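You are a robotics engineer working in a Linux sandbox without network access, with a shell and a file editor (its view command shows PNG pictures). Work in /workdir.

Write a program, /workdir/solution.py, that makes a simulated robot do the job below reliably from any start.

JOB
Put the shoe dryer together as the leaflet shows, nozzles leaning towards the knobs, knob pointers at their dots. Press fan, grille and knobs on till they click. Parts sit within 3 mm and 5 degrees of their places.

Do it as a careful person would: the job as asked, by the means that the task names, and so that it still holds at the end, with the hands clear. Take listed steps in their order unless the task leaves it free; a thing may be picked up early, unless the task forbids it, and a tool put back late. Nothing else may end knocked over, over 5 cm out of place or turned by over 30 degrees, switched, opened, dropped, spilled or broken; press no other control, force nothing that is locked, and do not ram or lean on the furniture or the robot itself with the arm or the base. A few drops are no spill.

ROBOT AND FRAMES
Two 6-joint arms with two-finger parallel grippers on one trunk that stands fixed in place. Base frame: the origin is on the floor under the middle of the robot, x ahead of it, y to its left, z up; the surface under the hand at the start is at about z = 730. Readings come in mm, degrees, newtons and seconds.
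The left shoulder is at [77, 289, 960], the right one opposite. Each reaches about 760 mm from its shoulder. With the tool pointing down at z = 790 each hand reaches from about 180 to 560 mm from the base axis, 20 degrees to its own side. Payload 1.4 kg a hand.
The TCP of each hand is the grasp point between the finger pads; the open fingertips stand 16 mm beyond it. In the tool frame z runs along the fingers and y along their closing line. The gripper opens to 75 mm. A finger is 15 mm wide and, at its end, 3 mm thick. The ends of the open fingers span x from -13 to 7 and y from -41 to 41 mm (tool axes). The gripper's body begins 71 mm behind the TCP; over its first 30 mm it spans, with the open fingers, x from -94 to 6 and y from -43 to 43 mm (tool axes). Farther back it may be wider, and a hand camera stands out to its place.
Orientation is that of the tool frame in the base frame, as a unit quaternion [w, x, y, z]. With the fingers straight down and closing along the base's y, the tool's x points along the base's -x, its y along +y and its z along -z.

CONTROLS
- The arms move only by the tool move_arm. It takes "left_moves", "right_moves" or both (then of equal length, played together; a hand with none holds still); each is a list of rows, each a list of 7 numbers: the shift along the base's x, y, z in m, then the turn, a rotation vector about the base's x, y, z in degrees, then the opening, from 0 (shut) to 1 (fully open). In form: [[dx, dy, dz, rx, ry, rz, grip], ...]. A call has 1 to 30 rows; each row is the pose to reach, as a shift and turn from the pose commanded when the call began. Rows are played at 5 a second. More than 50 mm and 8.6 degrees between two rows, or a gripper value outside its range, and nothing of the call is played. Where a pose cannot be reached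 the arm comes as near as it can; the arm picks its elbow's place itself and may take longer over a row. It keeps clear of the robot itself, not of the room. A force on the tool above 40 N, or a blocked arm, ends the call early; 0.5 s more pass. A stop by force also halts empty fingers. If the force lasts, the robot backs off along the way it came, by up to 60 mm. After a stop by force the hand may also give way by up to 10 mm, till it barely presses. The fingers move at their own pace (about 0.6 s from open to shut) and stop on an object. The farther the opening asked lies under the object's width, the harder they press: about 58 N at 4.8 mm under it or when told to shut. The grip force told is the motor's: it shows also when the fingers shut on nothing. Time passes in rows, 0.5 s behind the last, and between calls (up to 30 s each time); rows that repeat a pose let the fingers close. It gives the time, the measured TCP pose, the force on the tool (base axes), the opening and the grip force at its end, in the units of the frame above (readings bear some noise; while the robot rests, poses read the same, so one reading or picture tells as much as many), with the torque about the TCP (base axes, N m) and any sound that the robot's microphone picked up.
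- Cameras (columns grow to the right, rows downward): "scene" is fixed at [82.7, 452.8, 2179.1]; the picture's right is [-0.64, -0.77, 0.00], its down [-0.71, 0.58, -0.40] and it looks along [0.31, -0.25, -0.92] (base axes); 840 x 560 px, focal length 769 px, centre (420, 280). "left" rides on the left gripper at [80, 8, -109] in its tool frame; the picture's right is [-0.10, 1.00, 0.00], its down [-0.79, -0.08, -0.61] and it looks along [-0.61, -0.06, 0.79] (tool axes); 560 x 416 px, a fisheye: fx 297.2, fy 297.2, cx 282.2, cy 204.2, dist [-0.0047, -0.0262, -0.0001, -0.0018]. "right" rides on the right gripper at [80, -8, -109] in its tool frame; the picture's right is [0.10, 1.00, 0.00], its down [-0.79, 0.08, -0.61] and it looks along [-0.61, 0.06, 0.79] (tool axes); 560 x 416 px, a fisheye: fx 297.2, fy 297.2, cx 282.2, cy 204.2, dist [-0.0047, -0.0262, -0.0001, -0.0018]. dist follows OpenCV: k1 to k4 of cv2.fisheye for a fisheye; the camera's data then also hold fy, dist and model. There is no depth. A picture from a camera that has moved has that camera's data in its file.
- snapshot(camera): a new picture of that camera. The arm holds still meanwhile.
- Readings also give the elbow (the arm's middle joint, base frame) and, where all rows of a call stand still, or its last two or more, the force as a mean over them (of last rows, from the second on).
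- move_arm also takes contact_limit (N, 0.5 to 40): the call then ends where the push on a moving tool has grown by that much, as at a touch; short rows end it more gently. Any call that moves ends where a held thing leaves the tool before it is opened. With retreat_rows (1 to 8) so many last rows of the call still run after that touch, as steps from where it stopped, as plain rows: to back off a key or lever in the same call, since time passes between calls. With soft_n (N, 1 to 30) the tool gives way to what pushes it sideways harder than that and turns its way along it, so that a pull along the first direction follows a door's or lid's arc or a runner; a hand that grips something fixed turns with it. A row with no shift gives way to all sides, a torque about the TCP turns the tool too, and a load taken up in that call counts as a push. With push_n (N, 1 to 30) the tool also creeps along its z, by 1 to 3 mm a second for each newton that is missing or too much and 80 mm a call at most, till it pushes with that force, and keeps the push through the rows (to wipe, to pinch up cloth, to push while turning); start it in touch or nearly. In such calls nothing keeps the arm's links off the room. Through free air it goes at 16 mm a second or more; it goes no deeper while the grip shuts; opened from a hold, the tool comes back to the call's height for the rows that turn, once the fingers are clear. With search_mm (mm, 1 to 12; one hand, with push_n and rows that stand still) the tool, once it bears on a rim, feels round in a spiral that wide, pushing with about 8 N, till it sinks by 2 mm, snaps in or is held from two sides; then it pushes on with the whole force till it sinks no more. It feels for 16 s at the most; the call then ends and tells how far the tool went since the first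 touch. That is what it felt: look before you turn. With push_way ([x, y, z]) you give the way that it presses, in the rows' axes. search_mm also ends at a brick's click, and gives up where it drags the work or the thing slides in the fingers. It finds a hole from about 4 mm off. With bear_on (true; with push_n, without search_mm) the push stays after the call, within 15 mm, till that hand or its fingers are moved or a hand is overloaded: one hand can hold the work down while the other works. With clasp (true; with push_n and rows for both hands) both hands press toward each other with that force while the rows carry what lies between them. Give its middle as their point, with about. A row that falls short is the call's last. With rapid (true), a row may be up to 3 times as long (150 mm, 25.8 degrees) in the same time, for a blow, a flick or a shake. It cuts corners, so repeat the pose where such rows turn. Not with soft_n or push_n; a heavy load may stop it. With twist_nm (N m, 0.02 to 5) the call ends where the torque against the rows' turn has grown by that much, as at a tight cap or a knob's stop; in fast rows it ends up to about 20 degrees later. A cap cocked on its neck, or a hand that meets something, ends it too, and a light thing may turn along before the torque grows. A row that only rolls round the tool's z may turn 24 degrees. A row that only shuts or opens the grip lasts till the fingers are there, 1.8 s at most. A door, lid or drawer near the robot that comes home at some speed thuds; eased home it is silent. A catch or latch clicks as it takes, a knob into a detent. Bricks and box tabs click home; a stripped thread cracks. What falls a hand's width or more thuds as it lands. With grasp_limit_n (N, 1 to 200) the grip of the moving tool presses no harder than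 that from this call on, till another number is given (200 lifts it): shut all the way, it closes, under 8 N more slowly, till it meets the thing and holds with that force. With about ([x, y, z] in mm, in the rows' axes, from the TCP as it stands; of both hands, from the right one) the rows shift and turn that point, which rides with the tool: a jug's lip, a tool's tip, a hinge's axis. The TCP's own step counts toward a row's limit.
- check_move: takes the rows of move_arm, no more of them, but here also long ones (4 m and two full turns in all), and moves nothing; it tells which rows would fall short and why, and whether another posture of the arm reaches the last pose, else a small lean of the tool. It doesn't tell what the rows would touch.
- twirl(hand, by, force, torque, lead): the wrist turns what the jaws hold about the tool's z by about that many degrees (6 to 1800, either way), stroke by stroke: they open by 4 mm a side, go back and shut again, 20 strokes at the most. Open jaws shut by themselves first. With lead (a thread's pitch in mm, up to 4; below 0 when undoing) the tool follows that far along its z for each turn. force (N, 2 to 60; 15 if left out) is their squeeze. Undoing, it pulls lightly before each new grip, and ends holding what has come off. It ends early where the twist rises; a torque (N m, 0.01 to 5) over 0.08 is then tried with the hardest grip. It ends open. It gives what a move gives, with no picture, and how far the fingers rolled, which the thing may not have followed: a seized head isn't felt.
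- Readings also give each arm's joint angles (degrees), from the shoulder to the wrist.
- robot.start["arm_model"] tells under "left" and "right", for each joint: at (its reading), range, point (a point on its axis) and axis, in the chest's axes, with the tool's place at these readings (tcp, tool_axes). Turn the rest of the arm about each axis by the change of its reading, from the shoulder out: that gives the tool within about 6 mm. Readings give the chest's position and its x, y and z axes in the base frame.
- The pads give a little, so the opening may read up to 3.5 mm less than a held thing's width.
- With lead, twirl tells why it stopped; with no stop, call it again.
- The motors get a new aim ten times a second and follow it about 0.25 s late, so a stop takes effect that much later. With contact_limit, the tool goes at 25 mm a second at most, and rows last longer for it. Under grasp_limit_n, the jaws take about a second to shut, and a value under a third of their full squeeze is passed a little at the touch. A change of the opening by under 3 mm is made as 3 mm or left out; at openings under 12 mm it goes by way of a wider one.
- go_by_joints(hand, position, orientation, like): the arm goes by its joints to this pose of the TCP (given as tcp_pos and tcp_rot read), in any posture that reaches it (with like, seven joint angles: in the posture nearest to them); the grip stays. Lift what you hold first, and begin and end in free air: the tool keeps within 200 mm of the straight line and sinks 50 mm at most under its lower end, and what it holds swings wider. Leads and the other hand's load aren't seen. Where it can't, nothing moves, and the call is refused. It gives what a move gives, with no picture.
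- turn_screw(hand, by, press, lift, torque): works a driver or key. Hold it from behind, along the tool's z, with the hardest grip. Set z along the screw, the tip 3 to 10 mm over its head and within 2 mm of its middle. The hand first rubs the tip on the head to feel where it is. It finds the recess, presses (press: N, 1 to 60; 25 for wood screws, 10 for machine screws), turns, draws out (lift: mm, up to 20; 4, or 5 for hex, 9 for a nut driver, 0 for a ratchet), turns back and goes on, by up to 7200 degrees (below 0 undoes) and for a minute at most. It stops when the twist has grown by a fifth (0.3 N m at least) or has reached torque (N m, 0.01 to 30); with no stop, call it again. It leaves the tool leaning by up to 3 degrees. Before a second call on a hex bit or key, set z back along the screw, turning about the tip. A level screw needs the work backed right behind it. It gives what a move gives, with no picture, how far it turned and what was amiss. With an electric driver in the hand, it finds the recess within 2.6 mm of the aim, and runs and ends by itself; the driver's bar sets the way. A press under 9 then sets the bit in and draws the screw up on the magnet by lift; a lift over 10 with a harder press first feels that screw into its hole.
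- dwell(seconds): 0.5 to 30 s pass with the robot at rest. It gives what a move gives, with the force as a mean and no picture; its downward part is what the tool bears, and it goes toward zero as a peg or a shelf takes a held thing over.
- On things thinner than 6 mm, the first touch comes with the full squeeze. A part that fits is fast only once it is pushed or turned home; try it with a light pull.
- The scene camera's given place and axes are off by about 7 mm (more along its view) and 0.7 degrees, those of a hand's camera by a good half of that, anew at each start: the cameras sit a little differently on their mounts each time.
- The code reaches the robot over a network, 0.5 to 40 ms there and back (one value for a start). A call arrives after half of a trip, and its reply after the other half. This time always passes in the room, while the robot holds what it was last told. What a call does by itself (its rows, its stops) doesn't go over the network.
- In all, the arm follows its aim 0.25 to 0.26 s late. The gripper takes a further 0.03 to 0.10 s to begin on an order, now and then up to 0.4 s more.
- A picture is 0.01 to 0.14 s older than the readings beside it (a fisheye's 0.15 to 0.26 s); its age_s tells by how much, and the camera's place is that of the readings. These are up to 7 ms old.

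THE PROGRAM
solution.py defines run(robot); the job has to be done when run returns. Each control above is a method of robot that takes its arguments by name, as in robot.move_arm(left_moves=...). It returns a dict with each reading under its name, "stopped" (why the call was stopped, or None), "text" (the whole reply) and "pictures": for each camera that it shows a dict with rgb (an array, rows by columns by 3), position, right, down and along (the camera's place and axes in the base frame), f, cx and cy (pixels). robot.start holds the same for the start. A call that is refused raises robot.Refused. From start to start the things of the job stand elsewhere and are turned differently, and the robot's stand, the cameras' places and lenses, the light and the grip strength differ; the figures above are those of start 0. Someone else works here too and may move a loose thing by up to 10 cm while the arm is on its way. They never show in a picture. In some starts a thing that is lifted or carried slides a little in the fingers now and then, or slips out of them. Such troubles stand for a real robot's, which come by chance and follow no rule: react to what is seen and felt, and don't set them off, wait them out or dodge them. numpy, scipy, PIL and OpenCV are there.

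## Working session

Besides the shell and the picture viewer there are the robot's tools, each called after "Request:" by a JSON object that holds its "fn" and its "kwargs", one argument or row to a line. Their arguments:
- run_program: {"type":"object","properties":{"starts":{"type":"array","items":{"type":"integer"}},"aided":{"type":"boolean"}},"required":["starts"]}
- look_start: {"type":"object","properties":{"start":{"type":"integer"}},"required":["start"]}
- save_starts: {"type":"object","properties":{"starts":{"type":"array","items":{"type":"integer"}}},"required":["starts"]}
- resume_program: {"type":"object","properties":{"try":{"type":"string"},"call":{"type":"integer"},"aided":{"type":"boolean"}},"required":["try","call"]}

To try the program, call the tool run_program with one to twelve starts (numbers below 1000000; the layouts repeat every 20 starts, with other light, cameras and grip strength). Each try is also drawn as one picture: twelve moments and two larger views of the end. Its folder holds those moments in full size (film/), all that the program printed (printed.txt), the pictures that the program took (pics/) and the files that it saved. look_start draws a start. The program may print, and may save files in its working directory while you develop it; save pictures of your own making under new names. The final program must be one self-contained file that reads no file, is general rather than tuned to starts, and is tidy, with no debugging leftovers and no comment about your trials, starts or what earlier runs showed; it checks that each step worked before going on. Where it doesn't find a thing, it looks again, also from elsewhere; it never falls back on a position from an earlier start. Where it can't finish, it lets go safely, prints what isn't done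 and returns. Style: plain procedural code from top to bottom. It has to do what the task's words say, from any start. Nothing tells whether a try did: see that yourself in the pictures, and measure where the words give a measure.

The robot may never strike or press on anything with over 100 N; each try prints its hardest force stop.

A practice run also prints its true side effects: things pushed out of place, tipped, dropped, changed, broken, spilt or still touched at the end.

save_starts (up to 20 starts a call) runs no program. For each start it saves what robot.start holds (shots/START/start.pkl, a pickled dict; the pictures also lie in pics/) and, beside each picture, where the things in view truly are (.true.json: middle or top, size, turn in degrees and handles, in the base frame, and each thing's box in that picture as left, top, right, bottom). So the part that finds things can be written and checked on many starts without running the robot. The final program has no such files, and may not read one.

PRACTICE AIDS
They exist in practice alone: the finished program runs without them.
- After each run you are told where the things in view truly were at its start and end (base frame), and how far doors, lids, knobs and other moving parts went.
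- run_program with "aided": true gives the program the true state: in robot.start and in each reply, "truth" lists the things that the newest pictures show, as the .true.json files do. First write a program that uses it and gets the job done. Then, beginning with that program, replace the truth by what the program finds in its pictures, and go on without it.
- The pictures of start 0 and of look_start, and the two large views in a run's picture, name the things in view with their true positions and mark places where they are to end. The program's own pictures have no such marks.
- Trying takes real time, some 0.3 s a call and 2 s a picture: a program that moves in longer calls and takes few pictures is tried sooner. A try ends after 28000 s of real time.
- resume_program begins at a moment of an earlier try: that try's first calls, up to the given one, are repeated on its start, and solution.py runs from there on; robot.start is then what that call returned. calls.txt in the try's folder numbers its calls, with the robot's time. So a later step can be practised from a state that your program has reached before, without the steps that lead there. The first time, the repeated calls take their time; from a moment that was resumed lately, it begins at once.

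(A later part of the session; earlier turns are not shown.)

```bash
cd /workdir; cat ba.py; cat ba2.py; cat mont.py
```

```text
from mont import *
from scipy.optimize import least_squares
from scipy.ndimage import map_coordinates
def rrect(cx,cy,a,b,r,z,n=6,nc=0):
    P=[];N=[]
    for sx,sy in ((1,0),(0,1),(-1,0),(0,-1)):
        L=(b if sx else a)-r
        for t in (np.arange(n)+.5)/n*2-1:
            P.append([cx+sx*a+(0 if sx else t*L),cy+sy*b+(t*L if sx else 0),z]);N.append([sx,sy,0])
    for sx in(1,-1):
        for sy in(1,-1):
            for t in (np.arange(nc)+.5)/max(nc,1)*np.pi/2:
                P.append([cx+sx*(a-r+r*np.cos(t)),cy+sy*(b-r+r*np.sin(t)),z]);N.append([sx*np.cos(t),sy*np.sin(t),0])
    return np.array(P),np.array(N,float)
def circ(cx,cy,r,z,n):
    t=np.arange(n)*2*np.pi/n;N=np.stack([np.cos(t),np.sin(t),0*t],1)
    return N*r+[cx,cy,z],N
def delta(x):return pose(Rot.from_rotvec(np.radians(x[3:6])).as_matrix(),x[:3])
def search(g,uv,n,rng,pol=None):
    s=np.arange(-rng,rng+.01,.5);q=uv[:,None]+s[None,:,None]*n[:,None]
    f=lambda q:map_coordinates(g,[q[...,1],q[...,0]],order=1,mode='nearest')
    d=f(q+.7*n[:,None])-f(q-.7*n[:,None])
    if pol is not None:d=np.where(pol[:,None]==0,abs(d),d*pol[:,None])
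    k=np.argmax(d*np.exp(-.5*(s/rng)**2),1);k=np.clip(k,1,len(s)-2);i=np.arange(len(k))
    a,b,c=d[i,k-1],d[i,k],d[i,k+1];den=a-2*b+c
    off=s[k]+.5*np.clip(.5*(a-c)/np.where(den<0,den,-1e9),-1,1)
    return off,b*(den<0)
def normals(p,C,P,N):
    uv=project(p,C,P);t=project(p,C,P+.2*np.cross(N,[0,0,1]))-uv;n=np.stack([t[:,1],-t[:,0]],1);n/=np.linalg.norm(n,axis=1,keepdims=True)+1e-9
    n*=np.sign(((project(p,C,P+.2*N)-uv)*n).sum(1))[:,None];return uv,n
def gripmask(pics,h):
    G=np.array([p['rgb'].max(2) for p in pics if p['cam']==h]);m=(np.percentile(G,70,axis=0)<95).astype(np.uint8)
    m=cv2.morphologyEx(m,cv2.MORPH_OPEN,np.ones((3,3)));m[350:]=1
    return cv2.dilate(m,np.ones((9,9)))>0
def ok(mask,uv):
    u=np.round(uv).astype(int);i=(u[:,0]>4)&(u[:,0]<mask.shape[1]-5)&(u[:,1]>4)&(u[:,1]<mask.shape[0]-5)
    i[i]=~mask[u[i,1],u[i,0]];return i
from ba import *
names='sx sa sb wx wr cx cy ca cb kx ky r0 r1 dx dr hz ho1 ho2 hi1 hi2 cz co1 co2 ci1 ci2 bz bx0 bx1 by0 by1 lx0 lx1 ly0 ly1 ly2 rx0 rx1 ry0 ry1 qx qy0 qy1'.split()
m0=np.array([49,11.23,15.23,21,38.8,17,58,18.3,6.32,-57,32,14.43,16.46,-36.1,2.45, -30,21,25,12,16, -41,26,14,19,7, -55,-203,112,-382,382, -7,80,200,275,350,-5,90,-215,-340,-111,279,343.])
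def model(m):
    v=dict(zip(names,m));L=[]
    for s in(1,-1):
        for t in(1,-1):L.append((*rrect(t*v['sx'],s*98,v['sa'],v['sb'],3.5,0,4),1))
        L.append((*rrect(v['cx'],s*v['cy'],v['ca'],v['cb'],3,0,4),1))
        L.append((*circ(v['kx'],s*v['ky'],v['r0'],0,16),-1));L.append((*circ(v['kx'],s*v['ky'],v['r1'],0,16),1));L.append((*circ(v['dx'],s*v['ky'],v['dr'],0,4),1))
    L.append((*circ(v['wx'],0,v['wr'],0,32),1))
    H=[(v[a],v[b]) for a in('lx0','lx1') for b in('ly0','ly1','ly2')]+[(v[a],v[b]) for a in('rx0','rx1') for b in('ry0','ry1')]
    for x,y in H:
        L.append((*rrect(x,y,v['ho1'],v['ho2'],3,v['hz'],3),-1));L.append((*rrect(x,y,v['hi1'],v['hi2'],3,v['hz'],3),1))
    for y in(v['qy0'],v['qy1']):
        L.append((*rrect(v['qx'],y,v['co1'],v['co2'],3,v['cz'],3),-1));L.append((*rrect(v['qx'],y,v['ci1'],v['ci2'],3,v['cz'],3),1))
    L.append((*rrect((v['bx0']+v['bx1'])/2,(v['by0']+v['by1'])/2,(v['bx1']-v['bx0'])/2,(v['by1']-v['by0'])/2,5,v['bz'],24),-1))
    return np.vstack([l[0] for l in L]),np.vstack([l[1] for l in L]),np.concatenate([[l[2]]*len(l[0]) for l in L])
def hidden(C,P):
    c=C[:3,3];t=(0-P[:,2])/(c[2]-P[:,2]);out=np.zeros(len(P),bool)
    for k in(.0,.3,.6,1):
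        q=P+(c-P)*(t*k)[:,None];out|=(abs(q[:,0])<88)&(abs(q[:,1])<140)&(P[:,2]<-1)
    return out
def gray(p):
    r=p['rgb'].astype(np.float32);return cv2.GaussianBlur(r.min(2),(0,0),.7),cv2.GaussianBlur(r[...,0],(0,0),.7)
def measure(p,G,C,P,N,pol,rng,mask):
    uv,n=normals(p,C,P,N);k=ok(mask,uv)&~hidden(C,P);off=np.zeros(len(P));st=off.copy()
    for g,sel in((G[0],k&(P[:,2]>-1)),(G[1],k&(P[:,2]<-1))):
        if sel.any():off[sel],st[sel]=search(g,uv[sel],n[sel],rng,pol[sel])
    k&=st>8;return k,uv[k]+off[k,None]*n[k],n[k]
def fitcam(p,G,C,P,N,pol,mask,rngs):
    for rng in rngs:
        k,t,n=measure(p,G,C,P,N,pol,rng,mask)
        r=least_squares(lambda x:np.r_[((project(p,C@delta(x),P[k])-t)*n).sum(1),x*.02],np.zeros(6),loss='cauchy',f_scale=rng/5,max_nfev=8);C=C@delta(r.x)
    return C,(abs(r.fun[:-6])<.5).sum(),k.sum()
def coarse(p,G,C,P,N,pol,mask):
    gb=cv2.GaussianBlur(G[0]*.5+G[1]*.5,(0,0),1.5);gx,gy=cv2.Sobel(gb,-1,1,0)/8*~mask,cv2.Sobel(gb,-1,0,1)/8*~mask
    best=(-1e9,);S=np.stack(np.meshgrid(np.arange(-36,37,2),np.arange(-36,37,2)),-1).reshape(-1,1,2)
    for th in(-4,-2,0,2,4):
      for dz in(-10,0,10):
        C1=C@delta([0,0,dz,0,0,th]);uv,n=normals(p,C1,P,N);k=ok(mask,uv)&~hidden(C1,P)&(P[:,2]>-1);u=np.clip(np.round(uv[k]).astype(int)+S,0,[559,415])
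        sc=np.clip((gx[u[...,1],u[...,0]]*n[k,0]+gy[u[...,1],u[...,0]]*n[k,1])*pol[k],-6,6).sum(1);j=sc.argmax()
        if sc[j]>best[0]:best=(sc[j],C1@delta([0,0,0,np.degrees(S[j,0,1]/297),-np.degrees(S[j,0,0]/297),0]))
    return best[1]
if __name__=='__main__':
    log,pics=pickle.load(open('runs/005_start9/log.pkl','rb'));masks={h:gripmask(pics,h) for h in SIDE}
    B=pose(rz(0),[500,82,796]);P,N,pol=model(m0);Cs={};G={};good=[]
    for i,p in enumerate(pics):
        if p['cam']=='scene' or p['tag']:continue
        G[i]=gray(p);C=coarse(p,G[i],inv(B)@campose(p),P,N,pol,masks[p['cam']]);s=P[:,2]>-1
        Cs[i],n,k=fitcam(p,G[i],C,P[s],N[s],pol[s],masks[p['cam']],[5,3,2,1.5])
        if n>130 and n>.85*k:good.append(i)
    print(len(good),good)
    m=m0.copy()
    for it,rng in enumerate([8,6,4,3,2,1.5,1.5]):
        P,N,pol=model(m);obs={i:measure(pics[i],G[i],Cs[i],P,N,pol,rng,masks[pics[i]['cam']]) for i in good}
        def res(x):
            P=model(m+x)[0];return np.concatenate([((project(pics[i],Cs[i],P[obs[i][0]])-obs[i][1])*obs[i][2]).sum(1) for i in good])
        r=least_squares(res,np.zeros(len(m)),loss='cauchy',f_scale=rng/5,max_nfev=10);m=m+r.x;P,N,pol=model(m)
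        if it>2:
            for i in good:Cs[i]=fitcam(pics[i],G[i],Cs[i],P,N,pol,masks[pics[i]['cam']],[1.5])[0]
        print(it,len(r.fun),np.median(abs(r.fun)).round(3))
    print(dict(zip(names,m.round(2).tolist())))
    pickle.dump((Cs,m,good),open('tmp/ba2.pkl','wb'))
    ims=[]
    for i in(good[3],good[-4]):
        im=cv2.resize(bgr(pics[i]),None,fx=3,fy=3,interpolation=cv2.INTER_CUBIC)
        for u in project(pics[i],Cs[i],P):cv2.circle(im,(int(u[0]*3+1),int(u[1]*3+1)),1,(255,0,255),-1)
        ims.append(im[:700])
    mont(ims,1,'tmp/a.png')
import sys,cv2,numpy as np,pickle,glob
def mont(ims,cols,out,scale=1,labels=None):
    ims=[cv2.resize(i,None,fx=scale,fy=scale,interpolation=cv2.INTER_CUBIC if scale>1 else cv2.INTER_AREA) if scale!=1 else i.copy() for i in ims]
    H=max(i.shape[0] for i in ims);W=max(i.shape[1] for i in ims)
    rows=(len(ims)+cols-1)//cols;M=np.zeros((rows*H,cols*W,3),np.uint8)
    for k,i in enumerate(ims):
        y,x=k//cols*H,k%cols*W;M[y:y+i.shape[0],x:x+i.shape[1]]=i
        if labels is not None: cv2.putText(M,str(labels[k]),(x+4,y+16),0,0.55,(0,255,255),2)
    cv2.imwrite(out,M)
def bgr(p):return np.ascontiguousarray(p['rgb'][...,::-1])
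from lib0 import *
def ortho(p,C,z,x0,x1,y0,y1,s=2,F=np.eye(4),grid=50):
    xs=np.arange(x1,x0,-1/s);ys=np.arange(y1,y0,-1/s)
    X=np.stack([*np.meshgrid(xs,ys,indexing='ij'),np.full((len(xs),len(ys)),z)],-1)@F[:3,:3].T+F[:3,3]
    uv=project(p,C,X).astype(np.float32)
    im=cv2.remap(bgr(p),uv[...,0],uv[...,1],cv2.INTER_CUBIC)
    if grid:
        for x in range(int(np.ceil(x0/grid))*grid,int(x1),grid):
            for y in range(int(np.ceil(y0/grid))*grid,int(y1),grid):
                cv2.drawMarker(im,(int(round((y1-y)*s)),int(round((x1-x)*s))),(255,0,255),cv2.MARKER_CROSS,5,1)
            cv2.putText(im,str(x),(0,int((x1-x)*s)+4),0,0.4,(0,255,255),1)
        for y in range(int(np.ceil(y0/grid))*grid,int(y1),grid):cv2.putText(im,str(y),(int((y1-y)*s)-10,10),0,0.4,(0,255,255),1)
    return im
```

```bash
cd /workdir; cat sil.py; cat solution.py; cat cal6.py
```

```text
from ba import *
def ring(r,z,n=24):
    t=np.arange(n)*2*np.pi/n;return np.stack([r*np.cos(t),r*np.sin(t),z+0*t],1)
def oblong(a,b,r,z):
    t=np.radians(np.arange(16)//4*90+np.arange(16)%4*30);sx=np.repeat([1,-1,-1,1],4);sy=np.repeat([1,1,-1,-1],4)
    return np.stack([sx*(a-r)+r*np.cos(t),sy*(b-r)+r*np.sin(t),z+0*t],1)
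def outline(V,pieces,c,step=2.5):
    """samples (i,j,t) of silhouette of union of convex pieces seen from c"""
    d=V-c;w=V.mean(0)-c;w/=np.linalg.norm(w);u=np.cross(w,[.3,.5,.81]);u/=np.linalg.norm(u);v=np.cross(w,u)
    q=np.stack([d@u,d@v],1)/(d@w)[:,None]*300
    hulls=[np.array(p)[cv2.convexHull(q[p].astype(np.float32),returnPoints=False)[:,0]] for p in pieces]
    I=[];J=[];Tt=[]
    for k,h in enumerate(hulls):
        g=np.roll(h,-1);L=np.linalg.norm(q[g]-q[h],axis=1);cum=np.r_[0,np.cumsum(L)];s=np.arange(step/2,cum[-1],step);e=np.searchsorted(cum,s)-1;t=(s-cum[e])/L[e]
        i,j=h[e],g[e];X=V[i]+(V[j]-V[i])*t[:,None]-c;x=np.stack([X@u,X@v],1)/(X@w)[:,None]*300;keep=np.ones(len(s),bool)
        for m,h2 in enumerate(hulls):
            if m!=k:
                E=q[np.roll(h2,-1)]-q[h2];n=np.stack([E[:,1],-E[:,0]],1)/np.linalg.norm(E,axis=1)[:,None]
                keep&=((x[:,None]-q[h2])*n).sum(2).max(1)>.02
        I.append(i[keep]);J.append(j[keep]);Tt.append(t[keep])
    return np.concatenate(I),np.concatenate(J),np.concatenate(Tt)
def pts(V,S):return V[S[0]]+(V[S[1]]-V[S[0]])*S[2][:,None]
def uvn(p,C,V,S):
    P=pts(V,S);D=V[S[1]]-V[S[0]];uv=project(p,C,P);t=project(p,C,P+.1*D/np.linalg.norm(D,axis=1)[:,None])-uv;t/=np.linalg.norm(t,axis=1)[:,None]+1e-12
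    return uv,np.stack([t[:,1],-t[:,0]],1)
def csearch(im,uv,n,rng,prob=None):
    s=np.arange(-rng-1,rng+1.01,.5);q=(uv[:,None]+s[None,:,None]*n[:,None]).astype(np.float32)
    pr=cv2.remap(im,q[...,0],q[...,1],cv2.INTER_LINEAR);d=np.linalg.norm(pr[:,3:]-pr[:,:-3],axis=2);s=(s[3:]+s[:-3])/2;sc=d*np.exp(-.5*(s/rng)**2)
    if prob is not None:
        f=lambda o:cv2.remap(prob,*[(uv[:,None]+(s+o)[None,:,None]*n[:,None])[...,k].astype(np.float32) for k in(0,1)],cv2.INTER_LINEAR)
        sc=sc*np.clip(f(-1.5)-f(1.5)+.1,0.01,1)
    sc[:,1:-1]*=(d[:,1:-1]>=d[:,2:])&(d[:,1:-1]>=d[:,:-2]);k=sc[:,1:-1].argmax(1)+1;i=np.arange(len(k));a,b,c=d[i,k-1],d[i,k],d[i,k+1];den=a-2*b+c
    return s[k]+.5*np.clip(.5*(a-c)/np.where(den<0,den,-1e9),-1,1),sc[i,k]
def stack(rings,groups):
    o=np.r_[0,np.cumsum([len(r) for r in rings])];return np.vstack(rings),[np.concatenate([np.arange(o[k],o[k+1]) for k in g]) for g in groups]
def loop(o,n):i=o+np.arange(n);return i,o+(np.arange(n)+1)%n,np.full(n,.5)
def fitshape(build,m0,sig,insts,rngs=(6,4,3,2,1.5,1.5),thr=3,out='tmp/a.png',show=12):
    """insts: list of dict(T,sig(6),views=[(pic,mask,prob)])"""
    m=np.array(m0,float);m0=m.copy();sig=np.array(sig,float);X=np.zeros((len(insts),6));V_=[(k,v) for k,I in enumerate(insts) for v in I['views']];Y=np.zeros((len(V_),2))
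    ims=[cv2.GaussianBlur(v[0]['rgb'].astype(np.float32),(0,0),.6) for k,v in V_]
    def camof(j,X,Y):k,v=V_[j];return inv(insts[k]['T']@delta(X[k]))@v[0]['C']@delta([0,0,0,*Y[j],0])
    for rng in rngs:
        obs=[]
        for j,(k,v) in enumerate(V_):
            V,pc,loops=build(m,v[0]);C=camof(j,X,Y);S=outline(V,pc,C[:3,3]);uv,n=uvn(v[0],C,V,S);off,st=csearch(ims[j],uv,n,rng,v[2])
            for o,cnt in loops:
                S2=loop(o,cnt);u2,n2=uvn(v[0],C,V,S2);o2,s2=csearch(ims[j],u2,n2,min(rng,3));S=tuple(np.r_[a,b] for a,b in zip(S,S2));uv=np.r_[uv,u2];n=np.r_[n,n2];off=np.r_[off,o2];st=np.r_[st,s2]
            kk=ok(v[1],uv)&(st>thr);obs.append((tuple(a[kk] for a in S),uv[kk]+off[kk,None]*n[kk],n[kk]))
        def un(x):return x[:len(m)],x[len(m):len(m)+X.size].reshape(-1,6),x[len(m)+X.size:].reshape(-1,2)
        def res(x):
            mm,XX,YY=un(x)
            return np.concatenate([((project(v[0],camof(j,XX,YY),pts(build(mm,v[0])[0],obs[j][0]))-obs[j][1])*obs[j][2]).sum(1) for j,(k,v) in enumerate(V_)])
        def full(x):
            mm,XX,YY=un(x);r=res(x);f=rng/4;r=np.sign(r)*f*np.sqrt(np.log1p((r/f)**2))
            return np.r_[r,(mm-m0)/sig,(XX/np.array([I['sig'] for I in insts])).ravel(),YY.ravel()/.15]
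        r=least_squares(full,np.r_[m,X.ravel(),Y.ravel()],max_nfev=6);m,X,Y=un(r.x)
    print('n',len(res(r.x)),'med',np.median(abs(res(r.x))).round(3),'\n m',m.round(2).tolist())
    for k,I in enumerate(insts):T=I['T']@delta(X[k]);I['fit']=T;print(' pose',T[:3,3],X[k])
    tiles=[]
    for j in np.unique(np.linspace(0,len(V_)-1,show).astype(int)):
        k,v=V_[j];V,pc,loops=build(m,v[0]);C=camof(j,X,Y);uv=project(v[0],C,pts(V,outline(V,pc,C[:3,3])))
        for o,cnt in loops:uv=np.r_[uv,project(v[0],C,V[o:o+cnt])]
        c=(uv.max(0)+uv.min(0))/2;w=int((uv.max(0)-uv.min(0)).max()*.6)+3;t=cv2.resize(cv2.getRectSubPix(bgr(v[0]),(2*w,2*w),(float(c[0]),float(c[1]))),(270,270),interpolation=cv2.INTER_CUBIC)
        for u in (uv-c)*270/(2*w)+134.5:cv2.circle(t,(int(round(u[0])),int(round(u[1]))),1,(255,0,255),-1)
        tiles.append(t)
    if out:mont(tiles,6,out)
    return m,tiles
import sys,os,time
sys.path.insert(0,'/workdir')
from lib0 import *
def lookat(h,target,dist,az,el,avoid):
    v=np.array([np.cos(np.radians(az))*np.cos(np.radians(el)),np.sin(np.radians(az))*np.cos(np.radians(el)),-np.sin(np.radians(el))])
    best=None
    for roll in range(-180,180,20):
        e=np.array([-.3,0,.954]);R0=Rot.align_vectors([v],[e])[0].as_matrix();R=Rot.from_rotvec(v*np.radians(roll)).as_matrix()@R0
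        T=pose(R,np.array(target)-v*dist-R@[80,0,-109]);a=ik(h,T)
        if a is None:continue
        low=min((T@[x,y,z,1])[2] for x,y,z in [(0,41,16),(0,-41,16),(100,0,-100),(-94,60,-71),(-94,-60,-71)])
        if low<avoid:continue
        m=min((a-LO).min(),(HI-a).min(),25)-abs(a[5])*.05
        if best is None or m>best[0]:best=(m,T)
    return None if best is None or best[0]<0 else best[1]
def run(robot):
    d=Dev(robot);t=time.time()
    d.jmove('left',pose(DOWN,[230,480,1000]));d.jmove('right',pose(DOWN,[230,-480,1000]));d.snap('scene')
    for h in ['right','left']:
        s=SIDE[h]
        for (x,y,z,yaw,tilt) in [(420,40,900,0,10),(400,40,900,70,0),(400,40,900,-70,0),(480,0,900,0,25),(400,180*s,960,0,0),(430,100*s,930,-40*s,20)]:
            if d.jmove(h,pose(rz(yaw)@ry(-tilt)@DOWN,[x,y,z])):d.snap(h,'cal')
        d.jmove(h,pose(ry(-5)@DOWN,[395,48,850]))
        for g in (1,.8,.6,.4,.2,0):
            d.call(h,[[0,0,0,0,0,0,g]]*3);d.snap(h,'grip')
        d.call(h,[[0,0,0,0,0,0,1]]*3)
        d.jmove(h,pose(DOWN,[330,150*s,960]))
        d.jmove(h,pose(DOWN,[230,480*s,1000]))
    for yaw in (-60,-20,20,60,100,140):
        T=pose(rz(yaw)@DOWN,[380+44*-np.cos(np.radians(yaw)),-90+44*-np.sin(np.radians(yaw)),940])
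        if not d.jmove('right',T):continue
        if yaw==-60:
            d.jmove('left',lookat('left',[380,-90,1030],330,-80,5,880))
        d.snap('left','other')
    d.jmove('left',pose(DOWN,[230,480,1000]));d.jmove('right',pose(DOWN,[300,-300,980]))
    for h,tg,name in [('right',[409,-228,784],'nozzle'),('right',[617,-242,745],'lying'),('right',[214,-196,750],'fan'),('right',[273,-325,748],'filter'),('left',[225,181,750],'grille'),('left',[331,526,748],'duct'),('left',[283,83,750],'knob'),('left',[215,415,763],'cart')]:
        n=0
        for az,el in [(0,85),(0,45),(60,45),(120,45),(180,45),(240,45),(300,45),(30,60),(150,60),(270,60)]:
            T=lookat(h,tg,230,az,el,835 if name in('duct','lying','fan','filter','cart') else 855) if True else None
            if T is None:T=lookat(h,tg,280,az,el+10,850)
            if T is None or n>=6:continue
            a0=joints(d.r,h);a=ik(h,T)
            U=d.T(h);U[2,3]+=60
            if ik(h,U) is not None:d.line(h,U)
            U=T.copy();U[2,3]+=60
            if ik(h,U) is not None:d.jmove(h,U)
            d.jmove(h,T);d.snap(h,name);n+=1
        U=d.T(h);U[2,3]+=60
        if ik(h,U) is not None:d.line(h,U)
        d.jmove(h,pose(DOWN,[260,350*SIDE[h],1000]))
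    d.save();print(time.time()-t)
from ba2 import *
import sys
log,pics=pickle.load(open('runs/006_start5/log.pkl','rb'));_,m,_=pickle.load(open('tmp/ba2.pkl','rb'))
masks={h:gripmask([p for p in pics if p['tag']!='grip'],h) for h in SIDE}
P,N,pol=model(m);B=pose(np.eye(3),[400,45,800]);Cs={};good=[]
for i,p in enumerate(pics):
    if p['tag']=='cal':
        G=gray(p);C=coarse(p,G,inv(B)@campose(p),P,N,pol,masks[p['cam']]);Cs[i],n,k=fitcam(p,G,C,P,N,pol,masks[p['cam']],[8,5,3,2,1.5]);print(i,n,k)
        if n>130 and n>.7*k:good.append(i)
def tool(x,p,h=None):
    h=h or p['cam'];o=x[4:16] if h=='left' else x[16:28];a=joints(p['r'],h)
    return fk(h,a+o[:6])@inv(fk(h,a))@tcp(p['r'],h)
def pred(x,i):
    p=pics[i];h=p['cam'];o=x[4:16] if h=='left' else x[16:28]
    return inv(pose(rz(x[3]),x[:3]))@tool(x,p)@inv(tcp(p['r'],h))@campose(p)@delta(o[6:])
def res(x):
    out=[]
    for i in good:
        E=inv(pred(x,i))@Cs[i];out.append(np.r_[E[:3,3],np.degrees(Rot.from_matrix(E[:3,:3]).as_rotvec())*3])
    for o in(x[4:16],x[16:28]):out.append(o*np.r_[[.2]*6,[.3]*3,[3]*3])
    return np.concatenate(out+[[(x[2]-800)*5,x[3]*10]])
x=np.zeros(28);x[:4]=[400,45,800,0]
for it in range(3):
    x=least_squares(res,x,loss='soft_l1').x;good=[]
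    for i,p in enumerate(pics):
        if p['cam']=='scene':continue
        Cs[i]=pred(x,i)
        if p['tag'] in('grip','other'):continue
        C,n,k=fitcam(pics[i],gray(pics[i]),pred(x,i),P,N,pol,masks[p['cam']],[4,3,2,1.5,1.5])
        if n>100 and n>.7*k:good.append(i);Cs[i]=C
    print(len(good),x[:4],x[4:16],x[16:],sep='\n')
r=res(x)[:6*len(good)].reshape(-1,6);print(r.std(0),np.median(abs(r),0),good)
K=pose(rz(x[3]),x[:3])
for i in Cs:
    p=pics[i];p['C']=K@Cs[i];p['good']=i in good;p['T']={h:tool(x,p,h) for h in SIDE};p['Cm']=K@pred(x,i)
    if i in(1,12):print(inv(p['T'][p['cam']])@p['Cm'])
pickle.dump((pics,K,masks),open('tmp/cal6.pkl','wb'))
```

View /workdir/start0/pics/000_scene.png

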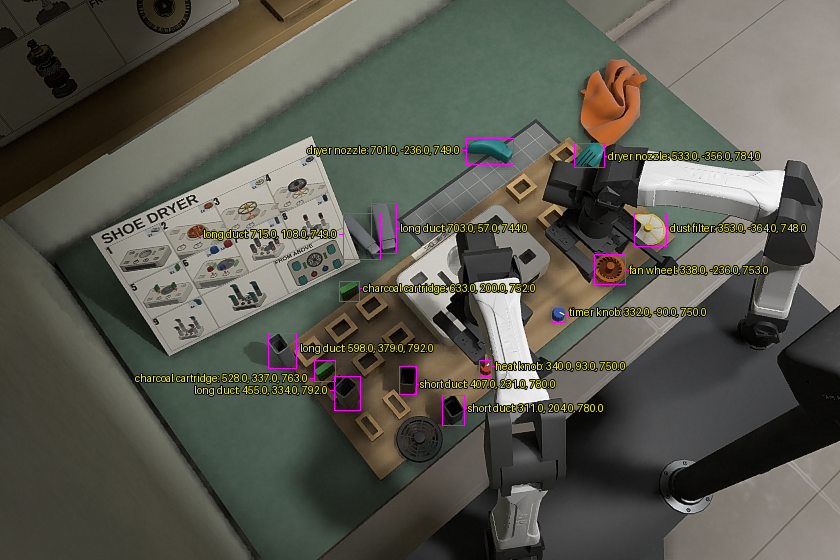

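View /workdir/start0/pics/000_left.png

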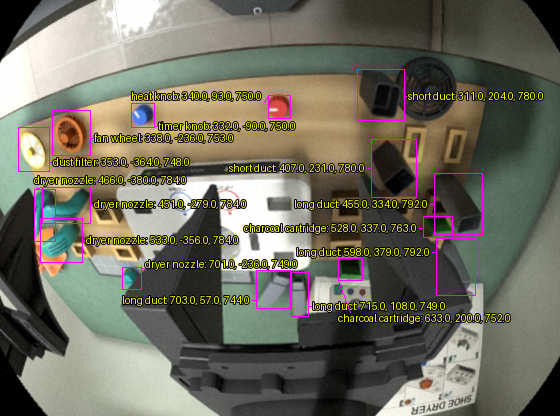

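```bash
cd /workdir; ls shots/0 shots/0/pics; python3 -c "
import json
t=json.load(open('shots/0/pics/000_scene.true.json'))
print(json.dumps(t)[:1500])
"; ls runs/*
```

```text
shots/0:
pics
start.pkl

shots/0/pics:
000_left.json
000_left.png
000_left.true.json
000_right.json
000_right.png
000_right.true.json
000_scene.json
000_scene.png
000_scene.true.json
{"time_s": 0.0, "things": [{"name": "long duct", "centre": [598.0, 379.0, 792.0], "size": [36.0, 28.0, 103.0], "yaw": 178.0, "tilt": 0, "foot_top_z": [741.0, 844.0], "box": [268, 333, 296, 368]}, {"name": "dryer nozzle", "centre": [701.0, -236.0, 749.0], "size": [40.0, 55.0, 86.0], "yaw": -166.0, "tilt": 87, "foot_top_z": [727.0, 771.0], "box": [466, 138, 513, 164]}, {"name": "long duct", "centre": [715.0, 108.0, 749.0], "size": [36.0, 28.0, 103.0], "yaw": -178.0, "tilt": 88, "foot_top_z": [729.0, 769.0], "box": [343, 213, 380, 259]}, {"name": "dryer nozzle", "centre": [533.0, -356.0, 784.0], "size": [40.0, 55.0, 86.0], "yaw": -2.0, "tilt": 0, "foot_top_z": [741.0, 827.0], "box": [574, 143, 604, 167]}, {"name": "long duct", "centre": [703.0, 57.0, 744.0], "size": [36.0, 28.0, 103.0], "yaw": 63.0, "tilt": 90, "foot_top_z": [730.0, 758.0], "box": [371, 203, 396, 253]}, {"name": "dryer nozzle", "centre": [451.0, -279.0, 784.0], "size": [40.0, 55.0, 86.0], "yaw": -48.0, "tilt": 0, "foot_top_z": [741.0, 827.0]}, {"name": "long duct", "centre": [455.0, 334.0, 792.0], "size": [36.0, 28.0, 103.0], "yaw": 98.0, "tilt": 0, "foot_top_z": [741.0, 844.0], "box": [334, 376, 360, 410]}, {"name": "dryer nozzle", "centre": [466.0, -380.0, 784.0], "size": [40.0, 55.0, 86.0], "yaw": 73.0, "tilt": 0, "foot_top_z": [741.0, 827.0]}, {"name": "short duct", "centre": [407.0, 231.0, 780.0], "size": [36.0, 28.0, 78.0], "yaw": -44.0, "tilt":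 0, "foot_top_z": [741.0, 819.0], "box": [399, 366, 416, 394]}
runs/002_start1:
pics

runs/003_start0:
calls.txt
film
film.png
pics
printed.txt
solution.py

runs/004_start5:
calls.txt
film
film.png
log.pkl
pics
printed.txt
solution.py

runs/005_start9:
calls.txt
film
film.png
log.pkl
pics
printed.txt
solution.py

runs/006_start5:
calls.txt
film
film.png
log.pkl
pics
printed.txt
solution.py
```

```bash
cd /workdir; python3 -c "
import pickle,numpy as np,json
s=pickle.load(open('shots/0/start.pkl','rb'))
print([k for k in s])
p=s['pictures']['left'];print({k:v for k,v in p.items() if k!='rgb'})
print(s['left_tcp_rot'],s['left_tcp_pos'],s['left_joint angles'])
log,pics=pickle.load(open('runs/006_start5/log.pkl','rb'))
print(log[5][3]['text'])
"; cat dyn1.py; cat geo1.py | head -30
```

```text
['stopped', 'text', 'time', 'left_tcp_pos', 'left_tcp_rot', 'left_ft_force', 'left_torque', 'left_gripper_width', 'left_finger_force', 'left_joint angles', 'left_elbow', 'right_tcp_pos', 'right_tcp_rot', 'right_ft_force', 'right_torque', 'right_gripper_width', 'right_finger_force', 'right_joint angles', 'right_elbow', 'chest position', 'chest axes', 'pictures', 'arm_model']
{'position': array([ 232.7,  122.3, 1091.2]), 'right': array([ 0.1014,  0.9948, -0.0094]), 'down': array([ 0.7895, -0.0748,  0.6092]), 'along': array([ 0.6053, -0.0692, -0.793 ]), 'f': 297.2, 'cx': 282.2, 'cy': 204.2, 'fy': 297.2, 'dist': array([-0.0047, -0.0262, -0.0001, -0.0018]), 'model': 'fisheye', 'age_s': 0.245}
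[-0.001, 0.002, 1.0, -0.004] [312.4, 113.9, 981.7] [31.9, 17.0, 0.0, 84.6, 78.2, 89.5, 31.7]
time: 19.6
left_tcp_pos: [227.8, 480.4, 999.8]
left_tcp_rot: [-0.005, -0.002, 1.0, 0.002]
left_ft_force: [0.3, -0.1, 0.4]
left_torque: [0.02, 0.02, 0.05]
left_gripper_width: 75.0
left_finger_force: 0.0
left_joint angles: [-40.1, 1.7, 0.0, 98.5, 80.1, 90.5, -40.0]
left_elbow: [81.0, 318.0, 1224.0]
right_tcp_pos: [403.3, -179.4, 959.1]
right_tcp_rot: [0.005, -0.003, 1.0, -0.003]
right_ft_force: [3.8, 1.6, 1.6]
right_torque: [0.08, -0.03, 0.0]
right_gripper_width: 75.0
right_finger_force: 0.1
right_joint angles: [17.6, 30.0, 0.0, 71.3, 78.3, 90.5, 17.3]
right_elbow: [204.9, -254.1, 1188.9]
right joints allow a turn about the tool's z of: [100.0, -140.0]
chest position: [-0.0, 0.1, 959.9]
chest axes: [[1.0, 0.0, 0.0], [0.0, 1.0, 0.0], [0.0, 0.0, 1.0]]
head pan, tilt: [6.0, 63.6]
from mont import *
log,pics=pickle.load(open('runs/005_start9/log.pkl','rb'))
st=pickle.load(open('shots/9/start.pkl','rb'))
cmd={h:tcp(st,h) for h in SIDE};prev={h:joints(st,h) for h in SIDE};out={h:[] for h in SIDE}
for k,(h,rows,kw,r) in enumerate(log):
    if rows:
        v=np.array(rows[-1]);cmd[h]=pose(Rot.from_rotvec(np.radians(v[3:6])).as_matrix()@cmd[h][:3,:3],cmd[h][:3,3]+1000*v[:3])
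    a=ik(h,cmd[h]);q=joints(r,h)
    if a is not None: out[h].append((k,a-q,q-prev[h],tcp(r,h)[:3,3]-cmd[h][:3,3],r[h+'_ft_force'],r[h+'_gripper_width'],tcp(r,h)[:3,3]))
    prev[h]=q
for o in out['right'][:14]+out['right'][36:40]:print(o[0],o[1],np.sign(o[2]).astype(int),o[3])
print()
for o in out['left'][-106:-2:2]:print(o[0],o[1],o[6],o[4],o[5])
from ba2 import *
log,pics=pickle.load(open('runs/005_start9/log.pkl','rb'));Cs,m,good,x=pickle.load(open('tmp/kin2.pkl','rb'))
p6,K,masks=pickle.load(open('tmp/cal6.pkl','rb'))
log4,p4=pickle.load(open('runs/004_start5/log.pkl','rb'));C4,_=pickle.load(open('tmp/ba1.pkl','rb'))
views=[(pics[i],Cs[i]) for i in good]
for i,C in C4.items():C=C.copy();C[:3,3]*=98/105;views.append((p4[i],C))
views+=[(p,inv(K)@p['C']) for p in p6 if p.get('good')]
pickle.dump((views,masks),open('tmp/views.pkl','wb'))
def scan(cx,cy,rs,zs,vis,pol=0,n=32):
    S=np.zeros((len(zs),len(rs)));Cn=S.copy()
    for p,C in views:
        if np.linalg.norm(C[:3,3]-[cx,cy,0])>260:continue
        g=cv2.GaussianBlur(p['rgb'].mean(2).astype(np.float32),(0,0),.6);gx,gy=cv2.Sobel(g,-1,1,0)/8,cv2.Sobel(g,-1,0,1)/8
        for a,z in enumerate(zs):
            for b,r in enumerate(rs):
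                P,N=circ(cx,cy,r,z,n);uv,nn=normals(p,C,P,N);k=ok(masks[p['cam']],uv)&vis(P,C[:3,3])
                if k.any():
                    f=lambda im:map_coordinates(im,[uv[k,1],uv[k,0]],order=1);S[a,b]+=np.minimum(abs(f(gx)*nn[k,0]+f(gy)*nn[k,1]),12).sum();Cn[a,b]+=k.sum()
    return S/np.maximum(Cn,30)
def vis(P,c):q=P+(c-P)*((0-P[:,2])/(c[2]-P[:,2]))[:,None];return np.hypot(q[:,0]-21,q[:,1])<37
from scipy.ndimage import maximum_filter
def peaks(S,rs,zs,n=6):
    i,j=np.nonzero(S==maximum_filter(S,5));o=np.argsort(-S[i,j])[:n];print([(float(rs[j[k]]),float(zs[i[k]]),round(float(S[i[k],j[k]]),1)) for k in o])
views=views[60:76]+views[:60:3]
rs=np.arange(32,40,.5);zs=np.arange(-58,-2,1.);peaks(scan(21,0,rs,zs,vis),rs,zs)
rs=np.arange(9,18,.5);zs=np.arange(-58,-35,1.);peaks(scan(21,0,rs,zs,vis,n=16),rs,zs,3)
rs=np.arange(1,4,.25);zs=np.arange(-58,-25,1.);peaks(scan(21,0,rs,zs,vis,n=8),rs,zs,4)
rs=np.arange(1.5,4,.25);zs=np.arange(0,18,.5);peaks(scan(-57,32,rs,zs,lambda P,c:P[:,2]>-1,n=8),rs,zs,4)
```

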